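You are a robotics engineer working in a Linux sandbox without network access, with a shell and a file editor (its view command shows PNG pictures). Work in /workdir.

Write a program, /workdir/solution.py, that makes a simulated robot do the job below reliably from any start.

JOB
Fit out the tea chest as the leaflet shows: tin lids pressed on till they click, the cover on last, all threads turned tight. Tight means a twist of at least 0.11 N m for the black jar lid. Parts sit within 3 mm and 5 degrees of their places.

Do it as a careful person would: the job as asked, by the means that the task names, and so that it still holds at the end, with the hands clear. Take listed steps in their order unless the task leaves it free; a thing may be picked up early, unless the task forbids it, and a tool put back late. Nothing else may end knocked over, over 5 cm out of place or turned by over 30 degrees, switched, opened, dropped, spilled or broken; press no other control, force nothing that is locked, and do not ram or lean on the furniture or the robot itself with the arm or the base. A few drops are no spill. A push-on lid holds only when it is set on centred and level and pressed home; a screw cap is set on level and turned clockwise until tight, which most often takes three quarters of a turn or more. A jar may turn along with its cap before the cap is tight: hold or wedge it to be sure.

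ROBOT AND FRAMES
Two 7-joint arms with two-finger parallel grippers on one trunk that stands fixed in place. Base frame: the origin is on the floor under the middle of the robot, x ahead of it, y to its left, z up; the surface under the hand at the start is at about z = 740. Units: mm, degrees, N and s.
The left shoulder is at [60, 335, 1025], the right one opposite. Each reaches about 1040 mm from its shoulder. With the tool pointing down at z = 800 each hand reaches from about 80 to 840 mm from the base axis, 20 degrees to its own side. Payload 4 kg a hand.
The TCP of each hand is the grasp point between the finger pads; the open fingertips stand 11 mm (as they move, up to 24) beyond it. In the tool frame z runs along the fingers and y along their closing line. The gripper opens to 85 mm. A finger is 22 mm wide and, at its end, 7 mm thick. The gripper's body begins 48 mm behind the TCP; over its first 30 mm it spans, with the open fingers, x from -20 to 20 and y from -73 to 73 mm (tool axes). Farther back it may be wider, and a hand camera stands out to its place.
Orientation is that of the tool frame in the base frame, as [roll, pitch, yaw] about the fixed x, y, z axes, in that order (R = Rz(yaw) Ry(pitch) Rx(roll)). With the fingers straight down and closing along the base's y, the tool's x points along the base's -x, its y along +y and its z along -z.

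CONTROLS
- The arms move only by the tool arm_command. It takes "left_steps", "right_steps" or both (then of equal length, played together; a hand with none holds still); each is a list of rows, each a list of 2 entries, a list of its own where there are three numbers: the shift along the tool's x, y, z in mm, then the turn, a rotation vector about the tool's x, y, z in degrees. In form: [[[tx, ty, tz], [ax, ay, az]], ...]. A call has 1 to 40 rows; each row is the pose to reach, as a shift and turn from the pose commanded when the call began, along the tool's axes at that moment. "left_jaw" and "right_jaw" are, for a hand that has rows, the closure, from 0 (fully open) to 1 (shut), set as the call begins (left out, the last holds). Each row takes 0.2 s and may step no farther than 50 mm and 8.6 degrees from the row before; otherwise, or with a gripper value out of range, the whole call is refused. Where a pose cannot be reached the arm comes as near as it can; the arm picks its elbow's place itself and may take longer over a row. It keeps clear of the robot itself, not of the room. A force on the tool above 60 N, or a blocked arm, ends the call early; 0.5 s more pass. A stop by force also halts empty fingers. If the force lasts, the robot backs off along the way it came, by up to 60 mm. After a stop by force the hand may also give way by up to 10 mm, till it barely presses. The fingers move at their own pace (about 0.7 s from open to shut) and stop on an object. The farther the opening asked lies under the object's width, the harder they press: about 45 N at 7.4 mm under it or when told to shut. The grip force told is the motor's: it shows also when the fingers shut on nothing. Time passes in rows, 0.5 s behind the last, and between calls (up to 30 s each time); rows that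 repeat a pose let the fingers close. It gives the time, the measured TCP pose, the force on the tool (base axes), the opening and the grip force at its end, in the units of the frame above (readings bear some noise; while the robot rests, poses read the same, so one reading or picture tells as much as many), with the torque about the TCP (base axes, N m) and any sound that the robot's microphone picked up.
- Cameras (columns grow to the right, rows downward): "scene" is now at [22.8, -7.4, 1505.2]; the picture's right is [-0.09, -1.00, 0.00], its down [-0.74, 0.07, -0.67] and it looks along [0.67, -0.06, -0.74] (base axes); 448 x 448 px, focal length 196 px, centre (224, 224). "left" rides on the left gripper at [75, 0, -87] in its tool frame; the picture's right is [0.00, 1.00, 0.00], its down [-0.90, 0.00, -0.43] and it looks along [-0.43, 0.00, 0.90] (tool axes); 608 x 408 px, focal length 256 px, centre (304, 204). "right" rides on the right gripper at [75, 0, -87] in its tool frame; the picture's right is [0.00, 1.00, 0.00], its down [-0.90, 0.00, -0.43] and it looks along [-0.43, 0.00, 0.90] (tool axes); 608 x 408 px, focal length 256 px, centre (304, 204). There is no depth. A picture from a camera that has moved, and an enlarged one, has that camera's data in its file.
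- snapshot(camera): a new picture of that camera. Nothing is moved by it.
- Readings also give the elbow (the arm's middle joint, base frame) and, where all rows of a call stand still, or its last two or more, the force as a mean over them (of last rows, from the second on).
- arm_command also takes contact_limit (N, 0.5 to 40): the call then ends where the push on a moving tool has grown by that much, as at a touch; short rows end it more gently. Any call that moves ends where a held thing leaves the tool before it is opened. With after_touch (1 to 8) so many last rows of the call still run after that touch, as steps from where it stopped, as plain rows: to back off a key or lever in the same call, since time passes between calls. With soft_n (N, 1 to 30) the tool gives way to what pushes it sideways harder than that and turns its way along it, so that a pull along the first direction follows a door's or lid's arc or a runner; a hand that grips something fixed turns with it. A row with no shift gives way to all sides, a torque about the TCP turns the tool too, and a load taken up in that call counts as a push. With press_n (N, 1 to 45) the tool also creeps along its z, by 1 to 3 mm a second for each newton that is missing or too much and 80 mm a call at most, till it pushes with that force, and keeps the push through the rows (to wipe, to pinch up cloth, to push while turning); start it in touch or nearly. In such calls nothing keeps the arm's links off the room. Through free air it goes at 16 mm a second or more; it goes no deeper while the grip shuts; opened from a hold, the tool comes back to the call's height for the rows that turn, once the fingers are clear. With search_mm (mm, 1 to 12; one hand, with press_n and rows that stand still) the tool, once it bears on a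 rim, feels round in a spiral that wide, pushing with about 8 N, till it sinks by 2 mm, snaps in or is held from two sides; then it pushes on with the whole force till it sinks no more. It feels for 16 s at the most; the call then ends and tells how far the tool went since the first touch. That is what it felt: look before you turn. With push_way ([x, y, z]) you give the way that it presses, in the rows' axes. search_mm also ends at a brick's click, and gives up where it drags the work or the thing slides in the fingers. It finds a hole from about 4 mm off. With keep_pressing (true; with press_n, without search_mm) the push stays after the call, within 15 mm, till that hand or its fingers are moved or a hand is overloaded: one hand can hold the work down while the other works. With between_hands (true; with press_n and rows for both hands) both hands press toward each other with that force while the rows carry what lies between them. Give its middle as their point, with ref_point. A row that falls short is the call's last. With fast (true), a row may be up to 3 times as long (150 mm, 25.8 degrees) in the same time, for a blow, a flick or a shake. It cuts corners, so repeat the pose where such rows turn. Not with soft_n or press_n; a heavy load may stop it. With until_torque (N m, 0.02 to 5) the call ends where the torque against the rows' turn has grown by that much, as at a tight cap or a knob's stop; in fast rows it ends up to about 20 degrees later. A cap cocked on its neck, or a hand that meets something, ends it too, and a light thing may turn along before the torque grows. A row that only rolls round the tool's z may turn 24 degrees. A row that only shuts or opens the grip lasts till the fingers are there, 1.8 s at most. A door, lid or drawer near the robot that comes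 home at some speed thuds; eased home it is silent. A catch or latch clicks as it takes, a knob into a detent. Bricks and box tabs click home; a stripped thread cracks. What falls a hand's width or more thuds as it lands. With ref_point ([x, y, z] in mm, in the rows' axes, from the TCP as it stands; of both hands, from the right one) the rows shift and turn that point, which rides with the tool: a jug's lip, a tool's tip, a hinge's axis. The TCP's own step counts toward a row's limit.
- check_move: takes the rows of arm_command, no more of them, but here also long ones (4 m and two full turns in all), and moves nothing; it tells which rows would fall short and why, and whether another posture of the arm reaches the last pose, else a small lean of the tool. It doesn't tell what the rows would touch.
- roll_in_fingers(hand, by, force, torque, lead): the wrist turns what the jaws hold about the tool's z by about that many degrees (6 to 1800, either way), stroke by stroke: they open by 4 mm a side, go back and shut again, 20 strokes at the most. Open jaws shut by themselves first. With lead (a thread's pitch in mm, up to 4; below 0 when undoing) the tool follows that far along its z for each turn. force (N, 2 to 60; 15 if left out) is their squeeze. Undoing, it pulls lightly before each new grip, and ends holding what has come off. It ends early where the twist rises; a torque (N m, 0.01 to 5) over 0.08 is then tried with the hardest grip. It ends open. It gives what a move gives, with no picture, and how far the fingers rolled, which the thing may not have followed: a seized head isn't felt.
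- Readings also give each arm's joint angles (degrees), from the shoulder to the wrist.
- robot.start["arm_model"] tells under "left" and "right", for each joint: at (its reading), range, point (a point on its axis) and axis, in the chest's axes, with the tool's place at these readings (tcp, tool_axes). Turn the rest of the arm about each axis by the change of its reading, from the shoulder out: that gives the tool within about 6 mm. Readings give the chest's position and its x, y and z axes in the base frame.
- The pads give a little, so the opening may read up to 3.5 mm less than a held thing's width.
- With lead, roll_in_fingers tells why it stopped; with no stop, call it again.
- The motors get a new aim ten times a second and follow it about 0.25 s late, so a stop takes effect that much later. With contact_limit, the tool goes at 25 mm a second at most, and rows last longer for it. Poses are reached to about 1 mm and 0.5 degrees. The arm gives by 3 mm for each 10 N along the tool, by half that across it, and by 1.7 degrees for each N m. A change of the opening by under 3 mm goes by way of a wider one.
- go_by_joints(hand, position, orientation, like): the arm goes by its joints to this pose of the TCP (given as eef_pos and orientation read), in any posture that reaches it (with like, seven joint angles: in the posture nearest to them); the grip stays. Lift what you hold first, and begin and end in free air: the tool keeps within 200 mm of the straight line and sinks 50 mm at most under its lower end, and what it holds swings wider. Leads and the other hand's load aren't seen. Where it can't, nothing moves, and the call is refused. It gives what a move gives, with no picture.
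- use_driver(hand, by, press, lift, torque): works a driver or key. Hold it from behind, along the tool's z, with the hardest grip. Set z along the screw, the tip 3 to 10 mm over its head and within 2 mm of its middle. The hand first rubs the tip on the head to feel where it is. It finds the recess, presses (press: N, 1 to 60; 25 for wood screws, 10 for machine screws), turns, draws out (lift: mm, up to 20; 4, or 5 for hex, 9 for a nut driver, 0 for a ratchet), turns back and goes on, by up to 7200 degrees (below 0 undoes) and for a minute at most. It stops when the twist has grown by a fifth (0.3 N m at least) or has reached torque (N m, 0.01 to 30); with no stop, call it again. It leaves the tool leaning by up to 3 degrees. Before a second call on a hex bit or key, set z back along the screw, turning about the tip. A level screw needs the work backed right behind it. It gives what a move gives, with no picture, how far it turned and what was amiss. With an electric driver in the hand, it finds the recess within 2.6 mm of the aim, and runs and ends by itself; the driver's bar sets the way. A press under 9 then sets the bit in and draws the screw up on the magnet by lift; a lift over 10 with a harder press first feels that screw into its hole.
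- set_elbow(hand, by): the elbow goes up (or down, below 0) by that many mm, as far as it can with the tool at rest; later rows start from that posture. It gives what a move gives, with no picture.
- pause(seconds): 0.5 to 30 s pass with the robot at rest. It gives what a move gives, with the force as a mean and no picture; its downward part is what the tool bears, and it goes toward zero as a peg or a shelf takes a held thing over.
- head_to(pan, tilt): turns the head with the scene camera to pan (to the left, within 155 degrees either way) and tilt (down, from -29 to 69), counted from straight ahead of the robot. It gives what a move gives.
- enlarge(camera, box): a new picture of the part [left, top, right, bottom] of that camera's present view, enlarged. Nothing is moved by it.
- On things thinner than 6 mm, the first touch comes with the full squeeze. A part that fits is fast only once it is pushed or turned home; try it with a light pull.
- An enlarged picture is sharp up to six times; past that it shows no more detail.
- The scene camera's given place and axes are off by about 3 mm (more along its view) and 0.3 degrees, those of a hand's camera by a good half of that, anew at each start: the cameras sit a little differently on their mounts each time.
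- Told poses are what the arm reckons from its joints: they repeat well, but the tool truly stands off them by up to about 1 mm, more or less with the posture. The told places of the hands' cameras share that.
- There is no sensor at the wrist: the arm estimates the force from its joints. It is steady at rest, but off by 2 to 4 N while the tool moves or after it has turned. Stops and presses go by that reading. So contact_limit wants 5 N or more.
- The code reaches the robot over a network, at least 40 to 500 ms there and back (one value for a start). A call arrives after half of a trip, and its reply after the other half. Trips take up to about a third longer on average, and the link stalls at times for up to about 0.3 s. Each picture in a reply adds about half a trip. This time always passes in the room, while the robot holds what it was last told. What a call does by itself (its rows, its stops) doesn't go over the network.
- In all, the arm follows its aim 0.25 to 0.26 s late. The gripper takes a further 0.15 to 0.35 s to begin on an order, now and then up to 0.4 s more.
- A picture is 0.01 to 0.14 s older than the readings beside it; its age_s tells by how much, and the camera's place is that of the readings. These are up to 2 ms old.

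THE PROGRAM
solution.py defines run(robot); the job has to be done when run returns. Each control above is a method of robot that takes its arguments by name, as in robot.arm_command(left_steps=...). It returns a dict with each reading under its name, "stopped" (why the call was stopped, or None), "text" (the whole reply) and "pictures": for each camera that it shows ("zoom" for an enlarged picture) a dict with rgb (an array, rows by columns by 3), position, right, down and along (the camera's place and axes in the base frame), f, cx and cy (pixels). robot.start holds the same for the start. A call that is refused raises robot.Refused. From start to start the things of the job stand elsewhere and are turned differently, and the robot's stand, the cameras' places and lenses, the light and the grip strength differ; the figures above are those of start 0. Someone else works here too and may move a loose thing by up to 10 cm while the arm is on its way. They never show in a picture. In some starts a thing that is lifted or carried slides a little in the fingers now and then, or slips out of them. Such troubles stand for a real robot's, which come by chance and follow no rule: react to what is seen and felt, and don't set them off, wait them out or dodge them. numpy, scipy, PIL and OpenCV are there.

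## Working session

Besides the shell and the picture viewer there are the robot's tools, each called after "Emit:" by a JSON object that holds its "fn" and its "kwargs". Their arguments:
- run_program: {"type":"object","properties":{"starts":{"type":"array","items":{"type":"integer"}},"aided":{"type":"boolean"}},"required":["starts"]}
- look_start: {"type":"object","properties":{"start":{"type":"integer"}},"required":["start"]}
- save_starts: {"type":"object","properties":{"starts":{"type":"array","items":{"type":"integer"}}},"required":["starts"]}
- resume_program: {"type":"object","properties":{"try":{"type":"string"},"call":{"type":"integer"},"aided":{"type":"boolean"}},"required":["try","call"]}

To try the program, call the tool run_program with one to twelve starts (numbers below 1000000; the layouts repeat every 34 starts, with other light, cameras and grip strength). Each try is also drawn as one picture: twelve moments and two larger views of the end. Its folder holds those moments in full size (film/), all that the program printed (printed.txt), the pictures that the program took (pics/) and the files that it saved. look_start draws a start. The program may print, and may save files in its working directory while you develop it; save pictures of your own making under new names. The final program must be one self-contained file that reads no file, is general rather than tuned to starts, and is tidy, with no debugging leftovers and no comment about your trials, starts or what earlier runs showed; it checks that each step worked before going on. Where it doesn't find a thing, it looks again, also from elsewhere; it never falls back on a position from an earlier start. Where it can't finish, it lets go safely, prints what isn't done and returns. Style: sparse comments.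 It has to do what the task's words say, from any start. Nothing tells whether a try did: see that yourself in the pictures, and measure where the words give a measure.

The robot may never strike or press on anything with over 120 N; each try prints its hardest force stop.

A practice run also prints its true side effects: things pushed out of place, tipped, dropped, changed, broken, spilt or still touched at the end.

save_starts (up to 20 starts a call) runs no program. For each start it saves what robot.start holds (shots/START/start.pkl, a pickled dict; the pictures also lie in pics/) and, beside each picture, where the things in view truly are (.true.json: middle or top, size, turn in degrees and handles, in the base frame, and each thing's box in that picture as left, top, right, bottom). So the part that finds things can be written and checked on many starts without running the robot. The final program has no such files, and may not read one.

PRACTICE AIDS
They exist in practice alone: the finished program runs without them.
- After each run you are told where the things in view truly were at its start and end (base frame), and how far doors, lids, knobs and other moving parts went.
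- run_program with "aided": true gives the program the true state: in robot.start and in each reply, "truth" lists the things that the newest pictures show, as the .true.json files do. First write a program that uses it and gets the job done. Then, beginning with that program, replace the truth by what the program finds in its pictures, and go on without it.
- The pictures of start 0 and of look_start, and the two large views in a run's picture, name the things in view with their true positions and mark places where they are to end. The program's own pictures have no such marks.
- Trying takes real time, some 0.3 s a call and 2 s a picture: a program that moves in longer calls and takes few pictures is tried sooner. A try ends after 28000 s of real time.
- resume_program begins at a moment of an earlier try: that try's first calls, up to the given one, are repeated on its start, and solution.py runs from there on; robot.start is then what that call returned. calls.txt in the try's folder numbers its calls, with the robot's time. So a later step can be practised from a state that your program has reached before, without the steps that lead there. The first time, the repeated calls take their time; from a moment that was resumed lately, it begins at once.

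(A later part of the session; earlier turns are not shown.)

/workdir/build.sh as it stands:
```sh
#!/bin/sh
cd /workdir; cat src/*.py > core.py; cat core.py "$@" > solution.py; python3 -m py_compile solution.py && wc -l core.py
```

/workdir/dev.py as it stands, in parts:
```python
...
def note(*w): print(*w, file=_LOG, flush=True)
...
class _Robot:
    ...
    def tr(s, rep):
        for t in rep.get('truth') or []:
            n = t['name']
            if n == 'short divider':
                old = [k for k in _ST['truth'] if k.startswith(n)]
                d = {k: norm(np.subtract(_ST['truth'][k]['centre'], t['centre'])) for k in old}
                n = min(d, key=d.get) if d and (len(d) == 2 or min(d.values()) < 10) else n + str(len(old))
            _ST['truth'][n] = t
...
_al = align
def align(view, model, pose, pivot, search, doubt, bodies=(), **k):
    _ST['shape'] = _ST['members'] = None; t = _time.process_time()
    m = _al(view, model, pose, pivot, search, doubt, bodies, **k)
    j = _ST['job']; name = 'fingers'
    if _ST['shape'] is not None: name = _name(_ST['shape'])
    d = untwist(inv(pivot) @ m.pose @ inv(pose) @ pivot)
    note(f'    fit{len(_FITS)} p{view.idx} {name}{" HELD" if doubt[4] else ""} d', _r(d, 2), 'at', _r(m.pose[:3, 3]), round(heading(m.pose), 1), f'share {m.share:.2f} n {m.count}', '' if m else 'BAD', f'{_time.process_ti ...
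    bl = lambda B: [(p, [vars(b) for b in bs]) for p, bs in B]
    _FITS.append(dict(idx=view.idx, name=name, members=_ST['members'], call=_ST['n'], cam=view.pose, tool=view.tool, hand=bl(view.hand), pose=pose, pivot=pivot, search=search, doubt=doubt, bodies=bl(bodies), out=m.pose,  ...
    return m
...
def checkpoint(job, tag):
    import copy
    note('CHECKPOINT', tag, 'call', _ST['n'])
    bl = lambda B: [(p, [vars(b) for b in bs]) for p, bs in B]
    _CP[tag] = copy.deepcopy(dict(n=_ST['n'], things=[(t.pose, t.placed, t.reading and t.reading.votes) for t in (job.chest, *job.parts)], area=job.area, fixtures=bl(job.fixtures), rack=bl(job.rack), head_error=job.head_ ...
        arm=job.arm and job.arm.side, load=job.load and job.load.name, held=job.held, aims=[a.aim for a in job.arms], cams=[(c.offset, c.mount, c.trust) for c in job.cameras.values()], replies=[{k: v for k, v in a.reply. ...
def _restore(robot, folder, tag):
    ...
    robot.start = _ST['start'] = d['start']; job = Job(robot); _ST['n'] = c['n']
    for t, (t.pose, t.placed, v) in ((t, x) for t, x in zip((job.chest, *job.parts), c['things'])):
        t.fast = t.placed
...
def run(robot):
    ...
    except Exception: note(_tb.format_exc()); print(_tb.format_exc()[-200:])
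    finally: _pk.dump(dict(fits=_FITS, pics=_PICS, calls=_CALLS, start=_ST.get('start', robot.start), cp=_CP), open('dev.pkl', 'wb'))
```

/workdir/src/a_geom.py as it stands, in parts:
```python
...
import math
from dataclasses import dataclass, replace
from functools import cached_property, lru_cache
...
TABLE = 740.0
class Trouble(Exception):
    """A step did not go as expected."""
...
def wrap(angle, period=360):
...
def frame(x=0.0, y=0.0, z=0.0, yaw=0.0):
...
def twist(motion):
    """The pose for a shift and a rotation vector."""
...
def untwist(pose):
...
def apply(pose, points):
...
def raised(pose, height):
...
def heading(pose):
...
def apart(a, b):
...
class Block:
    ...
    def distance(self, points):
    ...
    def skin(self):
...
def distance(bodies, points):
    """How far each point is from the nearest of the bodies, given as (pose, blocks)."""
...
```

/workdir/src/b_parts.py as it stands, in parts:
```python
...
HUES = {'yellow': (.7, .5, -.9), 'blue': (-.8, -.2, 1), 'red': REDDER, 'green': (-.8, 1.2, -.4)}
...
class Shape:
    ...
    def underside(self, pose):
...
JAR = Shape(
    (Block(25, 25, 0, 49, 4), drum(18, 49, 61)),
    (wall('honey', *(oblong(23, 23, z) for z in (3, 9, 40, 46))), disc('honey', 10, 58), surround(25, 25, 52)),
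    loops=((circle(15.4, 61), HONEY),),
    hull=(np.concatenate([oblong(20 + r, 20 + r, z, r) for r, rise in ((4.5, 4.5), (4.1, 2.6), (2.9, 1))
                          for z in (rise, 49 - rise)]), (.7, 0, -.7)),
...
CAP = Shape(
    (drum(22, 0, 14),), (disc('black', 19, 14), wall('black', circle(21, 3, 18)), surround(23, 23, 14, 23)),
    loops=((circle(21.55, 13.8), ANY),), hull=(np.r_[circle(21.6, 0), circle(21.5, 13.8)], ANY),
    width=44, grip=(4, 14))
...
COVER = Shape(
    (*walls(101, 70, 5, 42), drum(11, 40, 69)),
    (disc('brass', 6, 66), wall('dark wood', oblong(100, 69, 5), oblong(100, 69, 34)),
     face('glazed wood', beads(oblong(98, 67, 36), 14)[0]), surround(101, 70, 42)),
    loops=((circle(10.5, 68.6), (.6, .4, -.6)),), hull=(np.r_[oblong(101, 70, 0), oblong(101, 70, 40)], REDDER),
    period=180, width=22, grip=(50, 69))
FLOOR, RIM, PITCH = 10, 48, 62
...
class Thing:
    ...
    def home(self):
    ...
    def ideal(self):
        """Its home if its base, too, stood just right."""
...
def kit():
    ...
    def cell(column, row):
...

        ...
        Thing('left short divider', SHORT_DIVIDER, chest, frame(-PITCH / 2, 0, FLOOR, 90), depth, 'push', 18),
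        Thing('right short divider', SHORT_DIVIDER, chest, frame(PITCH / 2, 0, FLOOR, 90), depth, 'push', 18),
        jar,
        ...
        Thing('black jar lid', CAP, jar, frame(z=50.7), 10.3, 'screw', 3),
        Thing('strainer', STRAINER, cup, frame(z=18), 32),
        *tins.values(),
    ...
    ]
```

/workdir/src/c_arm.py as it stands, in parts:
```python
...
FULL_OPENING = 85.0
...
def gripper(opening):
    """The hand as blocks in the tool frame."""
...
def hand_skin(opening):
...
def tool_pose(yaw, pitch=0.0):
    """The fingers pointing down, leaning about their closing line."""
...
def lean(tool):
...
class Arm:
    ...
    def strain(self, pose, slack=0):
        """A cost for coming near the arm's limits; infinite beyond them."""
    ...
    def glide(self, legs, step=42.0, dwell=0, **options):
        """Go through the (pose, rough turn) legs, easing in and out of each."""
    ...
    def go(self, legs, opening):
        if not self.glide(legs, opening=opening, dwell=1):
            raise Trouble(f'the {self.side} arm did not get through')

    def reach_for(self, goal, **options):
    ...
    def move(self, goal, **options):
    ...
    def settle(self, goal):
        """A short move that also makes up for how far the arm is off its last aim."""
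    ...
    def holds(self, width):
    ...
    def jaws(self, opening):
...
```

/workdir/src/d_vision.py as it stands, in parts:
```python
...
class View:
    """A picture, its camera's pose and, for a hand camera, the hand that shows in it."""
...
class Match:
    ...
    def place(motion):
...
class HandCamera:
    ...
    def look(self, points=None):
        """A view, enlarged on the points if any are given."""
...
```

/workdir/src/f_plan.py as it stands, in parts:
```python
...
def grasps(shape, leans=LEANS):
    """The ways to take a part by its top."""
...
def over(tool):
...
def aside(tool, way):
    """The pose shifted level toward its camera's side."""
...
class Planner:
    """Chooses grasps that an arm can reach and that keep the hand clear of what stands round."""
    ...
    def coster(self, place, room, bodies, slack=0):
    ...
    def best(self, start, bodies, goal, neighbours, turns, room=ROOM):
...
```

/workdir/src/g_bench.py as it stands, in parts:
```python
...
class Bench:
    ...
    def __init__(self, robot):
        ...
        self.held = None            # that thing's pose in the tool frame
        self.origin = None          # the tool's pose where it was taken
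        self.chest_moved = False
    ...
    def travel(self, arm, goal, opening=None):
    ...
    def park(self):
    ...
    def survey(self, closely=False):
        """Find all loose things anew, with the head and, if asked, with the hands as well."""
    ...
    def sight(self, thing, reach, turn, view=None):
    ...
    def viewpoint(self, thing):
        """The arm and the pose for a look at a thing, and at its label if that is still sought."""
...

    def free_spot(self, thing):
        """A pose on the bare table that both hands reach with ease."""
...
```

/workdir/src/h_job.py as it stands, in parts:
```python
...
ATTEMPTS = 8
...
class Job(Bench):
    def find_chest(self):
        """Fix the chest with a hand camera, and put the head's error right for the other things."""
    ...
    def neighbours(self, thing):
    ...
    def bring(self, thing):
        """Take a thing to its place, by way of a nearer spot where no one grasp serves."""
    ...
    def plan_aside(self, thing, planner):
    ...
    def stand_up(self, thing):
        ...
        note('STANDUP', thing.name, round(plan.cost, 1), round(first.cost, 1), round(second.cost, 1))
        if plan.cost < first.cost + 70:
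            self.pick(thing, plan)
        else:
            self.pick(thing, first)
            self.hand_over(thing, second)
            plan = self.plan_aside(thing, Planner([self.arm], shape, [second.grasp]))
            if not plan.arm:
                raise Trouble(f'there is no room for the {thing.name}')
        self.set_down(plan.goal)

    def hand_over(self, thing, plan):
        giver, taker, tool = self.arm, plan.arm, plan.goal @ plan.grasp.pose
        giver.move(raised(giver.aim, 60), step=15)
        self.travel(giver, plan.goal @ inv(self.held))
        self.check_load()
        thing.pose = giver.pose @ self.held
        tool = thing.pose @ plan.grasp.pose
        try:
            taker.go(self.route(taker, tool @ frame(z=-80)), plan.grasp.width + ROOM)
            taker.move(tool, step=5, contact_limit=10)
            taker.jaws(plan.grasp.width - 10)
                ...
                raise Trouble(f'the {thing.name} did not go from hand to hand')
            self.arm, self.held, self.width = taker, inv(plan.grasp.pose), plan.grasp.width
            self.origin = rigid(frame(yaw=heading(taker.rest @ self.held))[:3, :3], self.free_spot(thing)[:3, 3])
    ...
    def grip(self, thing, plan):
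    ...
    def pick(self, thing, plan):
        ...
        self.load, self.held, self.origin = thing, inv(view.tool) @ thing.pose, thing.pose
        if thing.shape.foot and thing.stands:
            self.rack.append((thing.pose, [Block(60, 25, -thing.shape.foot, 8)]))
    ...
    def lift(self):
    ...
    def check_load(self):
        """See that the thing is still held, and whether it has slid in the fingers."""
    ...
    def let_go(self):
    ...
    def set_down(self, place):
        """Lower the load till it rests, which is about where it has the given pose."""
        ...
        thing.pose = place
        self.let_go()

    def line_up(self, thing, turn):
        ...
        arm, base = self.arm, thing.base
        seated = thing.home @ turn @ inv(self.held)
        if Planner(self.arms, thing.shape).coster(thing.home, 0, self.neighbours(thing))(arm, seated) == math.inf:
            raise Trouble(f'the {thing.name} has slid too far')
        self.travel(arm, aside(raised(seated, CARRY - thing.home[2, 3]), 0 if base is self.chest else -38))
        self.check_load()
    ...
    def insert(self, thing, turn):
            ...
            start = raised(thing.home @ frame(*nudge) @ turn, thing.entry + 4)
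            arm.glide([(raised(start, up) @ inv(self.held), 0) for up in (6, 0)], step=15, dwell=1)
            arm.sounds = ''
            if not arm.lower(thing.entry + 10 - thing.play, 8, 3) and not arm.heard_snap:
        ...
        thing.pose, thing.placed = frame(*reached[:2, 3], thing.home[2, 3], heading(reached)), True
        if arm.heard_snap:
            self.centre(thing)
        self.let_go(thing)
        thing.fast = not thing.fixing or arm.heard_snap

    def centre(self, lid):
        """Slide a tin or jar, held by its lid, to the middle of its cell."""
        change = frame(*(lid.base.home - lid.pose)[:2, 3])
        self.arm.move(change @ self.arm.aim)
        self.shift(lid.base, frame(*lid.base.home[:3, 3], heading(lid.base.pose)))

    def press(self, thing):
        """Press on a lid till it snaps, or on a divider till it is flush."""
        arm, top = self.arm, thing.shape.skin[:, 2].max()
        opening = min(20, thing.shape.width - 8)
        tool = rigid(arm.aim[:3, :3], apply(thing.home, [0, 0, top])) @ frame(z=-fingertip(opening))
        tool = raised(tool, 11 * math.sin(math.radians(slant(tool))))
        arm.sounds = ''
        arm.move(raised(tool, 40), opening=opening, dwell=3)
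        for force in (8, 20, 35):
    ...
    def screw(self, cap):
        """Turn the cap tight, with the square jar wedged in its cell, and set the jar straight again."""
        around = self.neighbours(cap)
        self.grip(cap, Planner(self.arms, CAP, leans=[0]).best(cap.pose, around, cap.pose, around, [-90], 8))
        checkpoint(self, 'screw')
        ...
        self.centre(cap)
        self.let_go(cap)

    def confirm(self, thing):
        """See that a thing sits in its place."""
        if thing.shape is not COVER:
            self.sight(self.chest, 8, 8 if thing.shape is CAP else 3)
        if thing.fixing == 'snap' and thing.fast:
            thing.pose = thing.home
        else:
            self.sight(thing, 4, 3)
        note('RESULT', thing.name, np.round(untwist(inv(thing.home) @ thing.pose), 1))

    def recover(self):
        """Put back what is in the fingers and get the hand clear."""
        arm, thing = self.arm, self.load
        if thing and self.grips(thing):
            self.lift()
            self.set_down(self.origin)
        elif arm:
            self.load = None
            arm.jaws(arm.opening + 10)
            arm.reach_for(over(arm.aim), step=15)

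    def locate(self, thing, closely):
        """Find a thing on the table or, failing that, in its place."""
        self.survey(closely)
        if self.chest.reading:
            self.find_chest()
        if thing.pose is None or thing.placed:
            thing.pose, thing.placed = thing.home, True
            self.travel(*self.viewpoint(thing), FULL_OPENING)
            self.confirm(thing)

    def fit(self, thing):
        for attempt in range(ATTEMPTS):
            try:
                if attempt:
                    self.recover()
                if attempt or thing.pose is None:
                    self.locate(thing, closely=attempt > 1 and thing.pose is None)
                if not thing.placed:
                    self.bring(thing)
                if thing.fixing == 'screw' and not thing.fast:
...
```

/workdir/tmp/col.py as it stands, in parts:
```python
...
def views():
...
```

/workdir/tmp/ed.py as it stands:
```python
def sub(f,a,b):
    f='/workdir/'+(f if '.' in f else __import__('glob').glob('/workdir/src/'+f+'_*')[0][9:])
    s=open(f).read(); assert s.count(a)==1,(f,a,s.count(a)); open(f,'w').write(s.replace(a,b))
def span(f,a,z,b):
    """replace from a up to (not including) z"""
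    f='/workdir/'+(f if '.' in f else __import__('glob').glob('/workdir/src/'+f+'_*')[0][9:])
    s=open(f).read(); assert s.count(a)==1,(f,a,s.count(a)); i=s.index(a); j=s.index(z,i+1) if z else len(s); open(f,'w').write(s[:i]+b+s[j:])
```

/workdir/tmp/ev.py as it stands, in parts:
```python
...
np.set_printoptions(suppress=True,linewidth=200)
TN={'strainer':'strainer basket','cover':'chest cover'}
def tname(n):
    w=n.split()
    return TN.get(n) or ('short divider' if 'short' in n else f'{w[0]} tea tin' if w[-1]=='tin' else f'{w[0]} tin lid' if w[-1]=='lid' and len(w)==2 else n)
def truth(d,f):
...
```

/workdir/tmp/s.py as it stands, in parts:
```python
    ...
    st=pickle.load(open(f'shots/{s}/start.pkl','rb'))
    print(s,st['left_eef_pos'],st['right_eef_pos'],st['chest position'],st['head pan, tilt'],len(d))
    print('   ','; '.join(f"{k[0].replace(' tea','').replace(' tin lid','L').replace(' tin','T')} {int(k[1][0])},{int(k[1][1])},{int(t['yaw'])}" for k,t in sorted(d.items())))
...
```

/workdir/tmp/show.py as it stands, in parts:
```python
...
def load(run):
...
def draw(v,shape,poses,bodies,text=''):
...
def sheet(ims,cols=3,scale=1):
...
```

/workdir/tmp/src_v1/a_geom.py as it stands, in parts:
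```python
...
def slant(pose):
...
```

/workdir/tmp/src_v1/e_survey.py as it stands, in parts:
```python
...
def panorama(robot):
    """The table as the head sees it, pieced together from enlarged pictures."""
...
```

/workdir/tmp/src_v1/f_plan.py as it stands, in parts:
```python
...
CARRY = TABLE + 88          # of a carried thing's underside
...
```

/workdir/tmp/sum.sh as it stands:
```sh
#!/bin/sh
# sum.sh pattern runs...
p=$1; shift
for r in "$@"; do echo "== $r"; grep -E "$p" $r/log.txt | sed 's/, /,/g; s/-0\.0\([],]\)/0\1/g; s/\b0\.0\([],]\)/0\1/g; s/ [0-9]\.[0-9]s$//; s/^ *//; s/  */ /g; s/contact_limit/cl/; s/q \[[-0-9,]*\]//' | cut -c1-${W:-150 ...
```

```bash
cd /workdir/tmp; cat > e.py <<'E'
from ed import *
span('h','        if plan.cost < first.cost + 70:','        try:\n            taker.go','''        if plan.cost < first.cost + 70:
            self.pick(thing, plan)
            self.set_down(plan.goal)
        else:
            self.pick(thing, first)
            self.hand_over(thing, second)
            self.set_down(self.origin)

    def hand_over(self, thing, plan):
        giver, taker = self.arm, plan.arm
        giver.move(raised(giver.aim, 60), step=15)
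        self.travel(giver, plan.goal @ inv(self.held))
        self.check_load()
        thing.pose = giver.pose @ self.held
        tool = thing.pose @ plan.grasp.pose
        onward = self.plan_aside(thing, Planner([taker], thing.shape, [plan.grasp]))
        if not onward.arm or distance([(giver.pose, gripper(self.width))], apply(tool, hand_skin(plan.grasp.width))).min() < 2:
            raise Trouble(f'the {thing.name} has slid too far')
''')
span('h','            self.arm, self.held, self.width = taker','        finally:','''            self.arm, self.held, self.width, self.origin = taker, inv(plan.grasp.pose), plan.grasp.width, onward.goal
''')
sub('g',"# the tool's pose where it was taken","# where it can be put back")
sub('h','if thing.shape.foot and thing.stands:','if thing.stands and thing.pose[2, 3] > TABLE + 1:')
span('h','        seated = thing.home','            raise Trouble','''        seated = thing.home @ turn @ inv(self.held)
        cost = Planner(self.arms, thing.shape).coster(thing.home, 0, self.neighbours(thing), slack=6)
        if cost(arm, seated, self.width) == math.inf:
''')
sub('h','''            arm.glide([(raised(start, up) @ inv(self.held), 0) for up in (6, 0)], step=15, dwell=1)
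''','''            if thing.base is not self.chest:
                arm.glide([(raised(start, up) @ inv(self.held), 0) for up in (10, 5)], step=15, dwell=1)
            arm.settle(start @ inv(self.held))
''')
span('h','        if arm.heard_snap:\n            self.centre','    def press','''        thing.fast = not thing.fixing or arm.heard_snap
        if thing.fast and thing.shape.radius < PITCH / 2:
            self.centre(thing)
        self.let_go()

    def centre(self, thing):
        """Slide a held part, and the tin or jar that it is fixed on, to the middle of its cell."""
        turn = wrap(heading(thing.ideal) - heading(thing.pose), thing.shape.period) if thing.shape.period else 0
        goal = frame(*thing.ideal[:3, 3], heading(thing.pose) + turn)
        if apart(goal, thing.pose) > 0.5 or abs(turn) > 1:
            self.arm.move(goal @ inv(thing.pose) @ self.arm.aim)
            thing.pose = goal
        if thing.fixing:
            thing.base.pose = frame(*thing.base.home[:3, 3], heading(thing.base.pose))

''')
sub('h','arm, top = self.arm, thing.shape.skin[:, 2].max()','arm, top = self.arm, thing.shape.height')
sub('h','math.radians(slant(tool))','math.radians(lean(tool))')
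sub('h','Planner(self.arms, CAP, leans=[0])','Planner(self.arms, CAP, grasps(CAP, [0]))')
sub('h','self.let_go(cap)','self.let_go()')
span('h','    def confirm(','','''    def confirm(self, thing):
        """See that a thing is in its place. Returns whether it sits true."""
        if thing.shape is not COVER:
            self.sight(self.chest, 8, 8 if thing.shape is CAP else 3)
        if thing.fixing == 'snap' and thing.fast:
            thing.pose = thing.home
        else:
            self.sight(thing, 4, 6 if thing.shape is JAR else 3)
        note('RESULT', thing.name, np.round(untwist(inv(thing.ideal) @ thing.pose), 1))
        turn = wrap(heading(thing.ideal) - heading(thing.pose), thing.shape.period or 1)
        return apart(thing.pose, thing.ideal) < 1.7 and abs(turn) < 3

    def straighten(self, thing):
        """Take hold of a part that stands loose in its cell, and set it in the middle."""
        around = self.neighbours(thing)
        plan = Planner(self.arms, thing.shape).best(thing.pose, around, thing.pose, around, [0], 8)
        if plan.arm and not thing.fixing and thing.shape.radius < PITCH * 0.6:
            note('STRAIGHTEN', thing.name)
            self.grip(thing, plan)
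            self.sight(self.chest, 2, 1, self.look())
            self.centre(thing)
            self.let_go()

    def recover(self):
        """Put back what is in the fingers and get the hand clear."""
        arm, thing = self.arm, self.load
        if thing and arm.holds(self.width):
            thing.dropped = self.origin[:3, 3]
            self.lift()
            self.set_down(self.origin)
        elif arm:
            if thing:
                thing.dropped, self.load = arm.pose[:3, 3], None
            arm.jaws(arm.opening + 10)
            arm.reach_for(over(arm.aim), step=15)

    def locate(self, thing, attempt):
        """Find a thing again: standing on the table, in its place, or wherever it may have fallen."""
        self.survey(closely=attempt > 2 and thing.pose is None)
        if self.chest.reading:
            self.find_chest()
        if thing.placed:
            self.travel(*self.viewpoint(thing), FULL_OPENING)
            self.confirm(thing)
        elif thing.pose is None or thing.dropped is not None or attempt > 1:
            self.track_down(thing)

    def fit(self, thing):
        for attempt in range(ATTEMPTS):
            try:
                if attempt:
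                    self.recover()
                    checkpoint(self, f'{thing.name} {attempt}')
                if attempt or thing.pose is None:
                    self.locate(thing, attempt)
                if not thing.placed:
                    self.bring(thing)
                if thing.fixing == 'screw' and not thing.fast:
                    thing.pose[2, 3] = thing.home[2, 3] + thing.play
                    self.screw(thing)
                elif thing.fixing and not thing.fast:
                    self.press(thing)
                if not self.confirm(thing):
                    self.straighten(thing)
                    self.confirm(thing)
                return
            except Lost as lost:
                last = lost
                if lost.thing is thing:
                    thing.pose, thing.placed, thing.fast = None, False, False
                self.chest_moved = lost.thing is self.chest
            except (Trouble, self.robot.Refused) as trouble:
                last = trouble
        raise Trouble(last)

    def run(self):
        try:
            for self.arm in self.arms:
                self.park()
            self.steps()
        except (Trouble, self.robot.Refused) as trouble:
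            print(f'Stopped: {trouble}. Not done:', ', '.join(t.name for t in self.parts if not t.fast))
            for step in (self.recover, self.park):
                with suppress(Trouble, self.robot.Refused):
                    step()

    def steps(self):
        for thing in self.parts:
            if not thing.placed:
                checkpoint(self, thing.name)
                self.fit(thing)
        self.park()


def run(robot):
    Job(robot).run()
''')
sub('a','from dataclasses','from contextlib import suppress\nfrom dataclasses')
sub('dev.py','def align(view, model, pose, pivot, search, doubt, bodies=(), **k):','def align(views, model, pose, pivot, search, doubt, bodies=(), **k):\n    view = views[0]')
sub('dev.py','m = _al(view, model','m = _al(views, model')
sub('dev.py','(t.pose, t.placed, t.reading and t.reading.votes)','(t.pose, t.placed, t.reading and t.reading.votes, t.dropped)')
sub('dev.py','for t, (t.pose, t.placed, v) in ((t, x) for','for t, (t.pose, t.placed, v, t.dropped) in ((t, (*x, None)[:4]) for')
E
python3 e.py
cat > drop.py <<'E'

# ---- data collection: drop things about, then look at each
TN={'strainer':'strainer basket','cover':'chest cover'}
def tname(n):
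    w=n.split()
    return TN.get(n) or ('short divider' if 'short' in n else f'{w[0]} tea tin' if w[-1]=='tin' else f'{w[0]} tin lid' if w[-1]=='lid' and len(w)==2 else n)
def _spill(job, thing, rng, over_chest):
    pl = Planner(job.arms, thing.shape)
    plan = job.plan_aside(thing, pl)
    job.pick(thing, plan); arm = job.arm
    for _ in range(500):
        spot = apply(job.chest.pose, [rng.uniform(-110, 110), rng.uniform(-80, 80), 0]) if over_chest else job.origin[:3, 3] + [*rng.uniform(-60, 60, 2), 0]
        pitch = rng.choice([-1, 1]) * (rng.uniform(0, 35) if over_chest else rng.uniform(45, 100) if thing.shape.height > 20 else rng.uniform(95, 110))
        tool = frame(*spot[:2], 0) @ tool_pose(rng.uniform(0, 360), pitch) @ twist([0, 0, 0, 30 * bool(thing.shape.foot), 0, 0])
        low = min(thing.shape.underside(tool @ job.held), apply(tool, hand_skin(85))[:, 2].min() + 10)
        tool = raised(tool, CARRY - low)
        if arm.strain(tool) < 8: break
    else: return job.set_down(job.origin)
    arm.move(raised(arm.aim, 40)); job.travel(arm, tool); job.load = None; arm.jaws(85); arm.move(raised(arm.aim, 80))
    thing.dropped = tool[:3, 3]; thing.pose = None
def _collect(job, names):
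    out = {}
    job.park(); head = panorama(job.robot); head.eye += job.head_error[:3, 3]
    pack = lambda v: dict(rgb=np.uint8(v.rgb), pose=v.pose, focal=v.focal, centre=v.centre, tool=v.tool)
    for thing in job.parts:
        if thing.name not in names or thing.dropped is None: continue
        T = [t for k, t in _ST['truth'].items() if k.startswith(tname(thing.name))]
        spot = min((t['centre'] for t in T), key=lambda c: norm(c - thing.dropped), default=thing.dropped)
        thing.pose, thing.reading = frame(spot[0] + 8, spot[1] - 8, TABLE), None
        try: views = list(job.round_views(thing))
        except Trouble: thing.pose = None; continue
        thing.pose = None
        T = [t for t in _PICS[-1]['truth'] or [] if t['name'] == tname(thing.name)]
        out[thing.name] = dict(views=[(pack(a), pack(b)) for a, b in views], spot=spot, dropped=thing.dropped, truth=min(T, key=lambda t: norm(np.subtract(t['centre'], spot)), default=None))
    _pk.dump(dict(head=pack(head), things=out, poses={t.name: (t.pose, t.placed) for t in (job.chest, *job.parts)}, area=job.area), open('fallen.pkl', 'wb'))
def _run(robot):
    job = Job(robot); rng = np.random.default_rng(int(abs(robot.start['left_eef_pos'][0]) * 10))
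    for job.arm in job.arms: job.park()
    job.survey(); job.find_chest()
    mode = MODE
    done = {0: 0, 1: 3, 2: 11}[mode]
    for t in job.parts[:done]: job.fit(t)
    names = [t.name for t in job.parts[done:-1]]
    if mode < 2: names = [n for n in names if n not in ('right short divider',) and rng.random() < (.5 if n.split()[0] in HUES else .8)]
    on = rng.choice(names, 2, replace=False)
    for t in job.parts:
        if t.name in names and t.pose is not None:
            try: _spill(job, t, rng, t.name in on)
            except Trouble: job.recover()
    _collect(job, names)
E
cat > e.py <<'E'
from ed import *
sub('g','''    def free_spot(''','''    def round_views(self, thing):
        """Pairs of a whole and an enlarged view of a thing's surroundings, from three places."""
        arm, middle = self.viewpoint(thing)
        for pose in (middle @ frame(y=-75), aside(middle, -70), middle @ frame(y=75)):
            if arm.strain(pose, 6) < math.inf and distance(self.fixtures, apply(pose, hand_skin(FULL_OPENING))).min() > 10:
                self.travel(arm, raised(pose, 20), FULL_OPENING)
                yield self.look(), self.look(thing.shape, raised(thing.pose, 15), 50)

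    def free_spot(''')
E
python3 e.py; echo "MODE=0" > mode.py; cd ..; ./build.sh dev.py tmp/drop.py tmp/mode.py
```

```text
1638 core.py
```

Emit:
{"fn": "run_program", "kwargs": {"starts": [0,3,5,9], "aided": true}}

```text
start 0: the program ran to its end; ended at 308 s after 143 calls; force stops 0; side effects: none; picture: runs/017_start0/film.png
truly, at the start (base frame, mm): tea chest middle [553.0, 33.0, 764.0], turned -170.0 degrees; long divider middle [555.0, 240.0, 767.0], turned -79.0 degrees; short divider middle [514.0, 232.0, 767.0], turned -79.0 degrees; short divider middle [472.0, 224.0, 767.0], turned -79.0 degrees; green tea tin middle [548.0, -240.0, 770.0], turned -38.0 degrees; red tea tin middle [666.0, -448.0, 770.0], turned -82.0 degrees; blue tea tin middle [444.0, -568.0, 770.0], turned -2.0 degrees; yellow tea tin middle [738.0, -32.0, 770.0], turned 173.0 degrees; honey jar middle [660.0, -188.0, 770.0], turned 66.0 degrees; drip cup middle [606.0, 494.0, 765.0], turned -166.0 degrees; strainer basket middle [615.0, 405.0, 762.0], turned -80.0 degrees; chest cover middle [780.0, 214.0, 774.0], turned 110.0 degrees; green tin lid middle [437.0, -147.0, 747.0], turned -105.0 degrees; red tin lid middle [535.0, -355.0, 747.0], turned 54.0 degrees; blue tin lid middle [670.0, -304.0, 747.0], turned 28.0 degrees; yellow tin lid middle [446.0, -388.0, 747.0], turned -19.0 degrees
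truly, at the end (base frame, mm): tea chest middle [553.0, 33.0, 764.0], turned -170.0 degrees; long divider middle [721.0, 370.0, 744.0], turned -167.0 degrees; short divider middle [464.0, 154.0, 771.0], turned 95.0 degrees; short divider middle [472.0, 224.0, 767.0], turned -79.0 degrees; green tea tin middle [548.0, -240.0, 770.0], turned -38.0 degrees; red tea tin middle [665.0, -516.0, 770.0], turned 136.0 degrees; blue tea tin middle [444.0, -568.0, 770.0], turned -2.0 degrees; yellow tea tin middle [738.0, -32.0, 770.0], turned 173.0 degrees; honey jar middle [624.0, -275.0, 765.0], turned 104.0 degrees; drip cup middle [667.0, 645.0, 765.0], turned -19.0 degrees; strainer basket middle [545.0, 17.0, 776.0], turned -85.0 degrees; chest cover middle [780.0, 214.0, 774.0], turned 110.0 degrees; green tin lid middle [445.0, -337.0, 747.0], turned -132.0 degrees; red tin lid middle [536.0, -355.0, 747.0], turned 54.0 degrees; yellow tin lid middle [446.0, -391.0, 747.0], turned -20.0 degrees; black jar lid middle [495.0, 18.0, 757.0], turned -102.0 degrees
g)
    ~~~~~~^^^^^^^^^^^^^^^^^^^^^^^^^^^^^^^^
  File "solution.py", line 564, in go
    raise Trouble(f'the {self.side} arm did not get through')
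<run_path>.Trouble: the right arm did not get through

start 3: the program ran to its end; ended at 395 s after 221 calls; force stops 0; side effects: none; picture: runs/017_start3/film.png
truly, at the start (base frame, mm): tea chest middle [696.0, 61.0, 764.0], turned -93.0 degrees; long divider middle [727.0, 276.0, 767.0], turned -102.0 degrees; short divider middle [686.0, 285.0, 767.0], turned -102.0 degrees; short divider middle [645.0, 294.0, 767.0], turned -102.0 degrees; green tea tin middle [834.0, 21.0, 770.0], turned 46.0 degrees; red tea tin middle [559.0, 42.0, 770.0], turned -12.0 degrees; blue tea tin middle [852.0, -100.0, 770.0], turned -54.0 degrees; yellow tea tin middle [631.0, -166.0, 770.0], turned -127.0 degrees; honey jar middle [525.0, -133.0, 770.0], turned 10.0 degrees; drip cup middle [623.0, 495.0, 765.0], turned 83.0 degrees; strainer basket middle [731.0, 430.0, 762.0], turned -125.0 degrees; chest cover middle [910.0, 382.0, 774.0], turned 143.0 degrees; green tin lid middle [527.0, -238.0, 747.0], turned 55.0 degrees; red tin lid middle [731.0, -401.0, 747.0], turned -131.0 degrees; blue tin lid middle [530.0, -339.0, 747.0], turned 94.0 degrees; black jar lid middle [749.0, -95.0, 747.0], turned -39.0 degrees
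truly, at the end (base frame, mm): tea chest middle [696.0, 61.0, 764.0], turned -93.0 degrees; long divider middle [776.0, 347.0, 775.0], turned -87.0 degrees; short divider middle [793.0, 237.0, 754.0], turned 138.0 degrees; short divider middle [646.0, 294.0, 767.0], turned -103.0 degrees; green tea tin middle [799.0, 168.0, 770.0], turned 27.0 degrees; red tea tin middle [559.0, 42.0, 770.0], turned -12.0 degrees; blue tea tin middle [858.0, -54.0, 765.0], turned 94.0 degrees; yellow tea tin middle [728.0, -132.0, 770.0], turned -138.0 degrees; honey jar middle [506.0, -223.0, 765.0], turned 134.0 degrees; drip cup middle [666.0, 492.0, 765.0], turned 139.0 degrees; strainer basket middle [663.0, 42.0, 772.0], turned 0.0 degrees; chest cover middle [910.0, 382.0, 774.0], turned 143.0 degrees; green tin lid middle [559.0, -286.0, 747.0], turned 63.0 degrees; red tin lid middle [723.0, 32.0, 757.0], turned -152.0 degrees; blue tin lid middle [417.0, -409.0, 747.0], turned -107.0 degrees; yellow tin lid middle [746.0, -502.0, 747.0], turned 69.0 degrees

start 5: the program ran to its end; ended at 419 s after 248 calls; force stops 0; side effects: none; picture: runs/017_start5/film.png
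truly, at the start (base frame, mm): tea chest middle [600.0, 1.0, 764.0], turned -88.0 degrees; long divider middle [637.0, 257.0, 767.0], turned -67.0 degrees; short divider middle [598.0, 241.0, 767.0], turned -67.0 degrees; short divider middle [560.0, 225.0, 767.0], turned -67.0 degrees; green tea tin middle [405.0, -287.0, 770.0], turned -91.0 degrees; red tea tin middle [445.0, -78.0, 770.0], turned 69.0 degrees; blue tea tin middle [577.0, -202.0, 770.0], turned -73.0 degrees; yellow tea tin middle [428.0, 51.0, 770.0], turned 117.0 degrees; honey jar middle [776.0, 67.0, 770.0], turned 43.0 degrees; drip cup middle [617.0, 455.0, 765.0], turned -122.0 degrees; strainer basket middle [509.0, 425.0, 762.0], turned -162.0 degrees; chest cover middle [812.0, 265.0, 774.0], turned 54.0 degrees; green tin lid middle [378.0, -167.0, 747.0], turned 136.0 degrees; red tin lid middle [631.0, -415.0, 747.0], turned -112.0 degrees; blue tin lid middle [778.0, -493.0, 747.0], turned 148.0 degrees; yellow tin lid middle [645.0, -517.0, 747.0], turned 120.0 degrees
truly, at the end (base frame, mm): tea chest middle [599.0, 1.0, 764.0], turned -88.0 degrees; long divider middle [688.0, 181.0, 755.0], turned 121.0 degrees; short divider middle [598.0, 241.0, 767.0], turned -67.0 degrees; short divider middle [587.0, -34.0, 776.0], turned -158.0 degrees; green tea tin middle [379.0, -194.0, 765.0], turned -12.0 degrees; red tea tin middle [445.0, -78.0, 770.0], turned 69.0 degrees; blue tea tin middle [569.0, -187.0, 770.0], turned 0.0 degrees; yellow tea tin middle [473.0, 103.0, 770.0], turned -156.0 degrees; honey jar middle [797.0, 96.0, 770.0], turned 103.0 degrees; drip cup middle [661.0, 356.0, 765.0], turned -176.0 degrees; strainer basket middle [629.0, 38.0, 772.0],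 turned 101.0 degrees; chest cover middle [812.0, 265.0, 774.0], turned 54.0 degrees; green tin lid middle [381.0, -89.0, 747.0], turned 138.0 degrees; red tin lid middle [631.0, -415.0, 747.0], turned -112.0 degrees; blue tin lid middle [778.0, -493.0, 747.0], turned 148.0 degrees; yellow tin lid middle [671.0, -475.0, 747.0], turned 174.0 degrees

start 9: the program ran to its end; ended at 335 s after 197 calls; force stops 0; side effects: none; picture: runs/017_start9/film.png
truly, at the start (base frame, mm): tea chest middle [658.0, 16.0, 764.0], turned -88.0 degrees; long divider middle [644.0, 253.0, 767.0], turned -73.0 degrees; short divider middle [604.0, 241.0, 767.0], turned -73.0 degrees; short divider middle [564.0, 229.0, 767.0], turned -73.0 degrees; green tea tin middle [776.0, -212.0, 770.0], turned -90.0 degrees; red tea tin middle [786.0, -340.0, 770.0], turned 10.0 degrees; blue tea tin middle [514.0, -354.0, 770.0], turned -147.0 degrees; yellow tea tin middle [541.0, -100.0, 770.0], turned -3.0 degrees; honey jar middle [806.0, 16.0, 770.0], turned -152.0 degrees; drip cup middle [579.0, 450.0, 765.0], turned 3.0 degrees; strainer basket middle [871.0, 364.0, 762.0], turned -167.0 degrees; chest cover middle [931.0, 150.0, 774.0], turned -87.0 degrees; green tin lid middle [649.0, -337.0, 747.0], turned -150.0 degrees; red tin lid middle [608.0, -458.0, 747.0], turned -164.0 degrees; blue tin lid middle [487.0, -223.0, 747.0], turned 179.0 degrees; yellow tin lid middle [711.0, -458.0, 747.0], turned 70.0 degrees
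truly, at the end (base frame, mm): tea chest middle [658.0, 16.0, 764.0], turned -88.0 degrees; long divider middle [604.0, 319.0, 757.0], turned -71.0 degrees; short divider middle [604.0, 241.0, 767.0], turned -73.0 degrees; short divider middle [495.0, 271.0, 744.0], turned -92.0 degrees; green tea tin middle [834.0, -110.0, 770.0], turned 162.0 degrees; red tea tin middle [786.0, -340.0, 770.0], turned 10.0 degrees; blue tea tin middle [514.0, -353.0, 770.0], turned -147.0 degrees; yellow tea tin middle [554.0, -112.0, 765.0], turned 56.0 degrees; honey jar middle [785.0, 93.0, 770.0], turned -146.0 degrees; drip cup middle [629.0, -14.0, 775.0], turned 86.0 degrees; strainer basket middle [663.0, 162.0, 762.0], turned -69.0 degrees; chest cover middle [931.0, 150.0, 774.0], turned -87.0 degrees; green tin lid middle [649.0, -337.0, 747.0], turned -150.0 degrees; red tin lid middle [561.0, -426.0, 747.0], turned -25.0 degrees; blue tin lid middle [487.0, -223.0, 747.0], turned 179.0 degrees; yellow tin lid middle [711.0, -458.0, 747.0], turned 70.0 degrees
```

```bash
cd /workdir; W=170 tmp/sum.sh 'TROUBLE|out of reach|stopped in' runs/017_*; sed -i 's/mode = MODE/mode = 1 + int(rng.random() < .35)/' tmp/drop.py; ./build.sh dev.py tmp/drop.py; cat > tmp/fv.py <<'E'
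from show import *
def unpack(p):
    v=View(dict(rgb=p['rgb'],f=p['focal'],cx=p['centre'][0]+.5,cy=p['centre'][1]+.5),p['pose'],p['tool'],85); return v
def cases(pattern='0*'):
    for f in sorted(glob.glob(f'/workdir/runs/{pattern}/fallen.pkl')):
        d=pickle.load(open(f,'rb'))
        for n,c in d['things'].items(): yield f.split('/')[-2],n,c,d
if __name__=='__main__':
    ims=[]
    for i,(r,n,c,d) in enumerate(cases(sys.argv[1])):
        t=c['truth']; print(i,r,n,len(c['views']),t and (t['centre'],t['tilt']))
        v=unpack(c['views'][len(c['views'])//2][1]); im=draw(v,SH[n],[],[],f'{i} {n}'); ims.append(im)
    sheet(ims,6,.45)
E
cd tmp; python3 fv.py '017*'
```

```text
== runs/017_start0
#121 t261.8 r 20 [530.7,-237.3,853.4] F [0.2,-4.2,0.7] w 50.4 39.7  the right upper arm leant on something,up to 100 N hardest press of base,trunk or arm so far: 100 N st
TROUBLE the right arm did not get through
#143 t307.4 r 28 {'jaw': 0.0} [372.5,-210.4,1019.9] F [2.9,-3.5,-0.4] w 85.3 0.0  the right forearm leant on something,up to 53 N hardest press of base,trunk or arm so fa
TROUBLE the right arm did not get through
== runs/017_start3
== runs/017_start5
TROUBLE the green lid was not found
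== runs/017_start9
TROUBLE the honey jar was not found
1638 core.py
0 017_start3 long divider 1 ([776.0, 347.0, 775.0], 96)
1 017_start3 left short divider 3 ([646.0, 294.0, 767.0], 0)
2 017_start3 honey jar 3 ([506.0, -223.0, 765.0], 90)
3 017_start3 drip cup 3 ([666.0, 492.0, 765.0], 0)
4 017_start3 black jar lid 1 None
5 017_start3 strainer 1 ([663.0, 42.0, 772.0], 81)
6 017_start3 blue tin 1 ([858.0, -54.0, 765.0], 90)
7 017_start3 green tin 2 ([799.0, 168.0, 770.0], 180)
8 017_start3 blue lid 3 ([417.0, -409.0, 747.0], 0)
9 017_start3 red lid 1 ([723.0, 32.0, 757.0], 0)
10 017_start5 long divider 3 ([688.0, 181.0, 755.0], 89)
11 017_start5 left short divider 3 ([587.0, -34.0, 776.0], 90)
12 017_start5 honey jar 2 ([797.0, 96.0, 770.0], 0)
13 017_start5 drip cup 3 ([661.0, 356.0, 765.0], 90)
14 017_start5 black jar lid 3 None
15 017_start5 strainer 3 ([629.0, 38.0, 772.0], 80)
16 017_start5 yellow tin 3 ([473.0, 103.0, 770.0], 180)
17 017_start5 blue tin 3 ([569.0, -187.0, 770.0], 180)
18 017_start5 green tin 3 ([379.0, -194.0, 765.0], 90)
19 017_start5 yellow lid 2 ([671.0, -475.0, 747.0], 180)
20 017_start9 long divider 3 ([604.0, 319.0, 757.0], 90)
21 017_start9 left short divider 3 ([604.0, 241.0, 767.0], 0)
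22 017_start9 drip cup 2 ([629.0, -14.0, 775.0], 90)
23 017_start9 black jar lid 2 None
24 017_start9 strainer 3 ([663.0, 162.0, 762.0], 80)
25 017_start9 yellow tin 3 ([554.0, -112.0, 765.0], 90)
26 017_start9 green tin 1 ([834.0, -110.0, 770.0], 0)
27 017_start9 red lid 3 ([561.0, -426.0, 747.0], 180)
```

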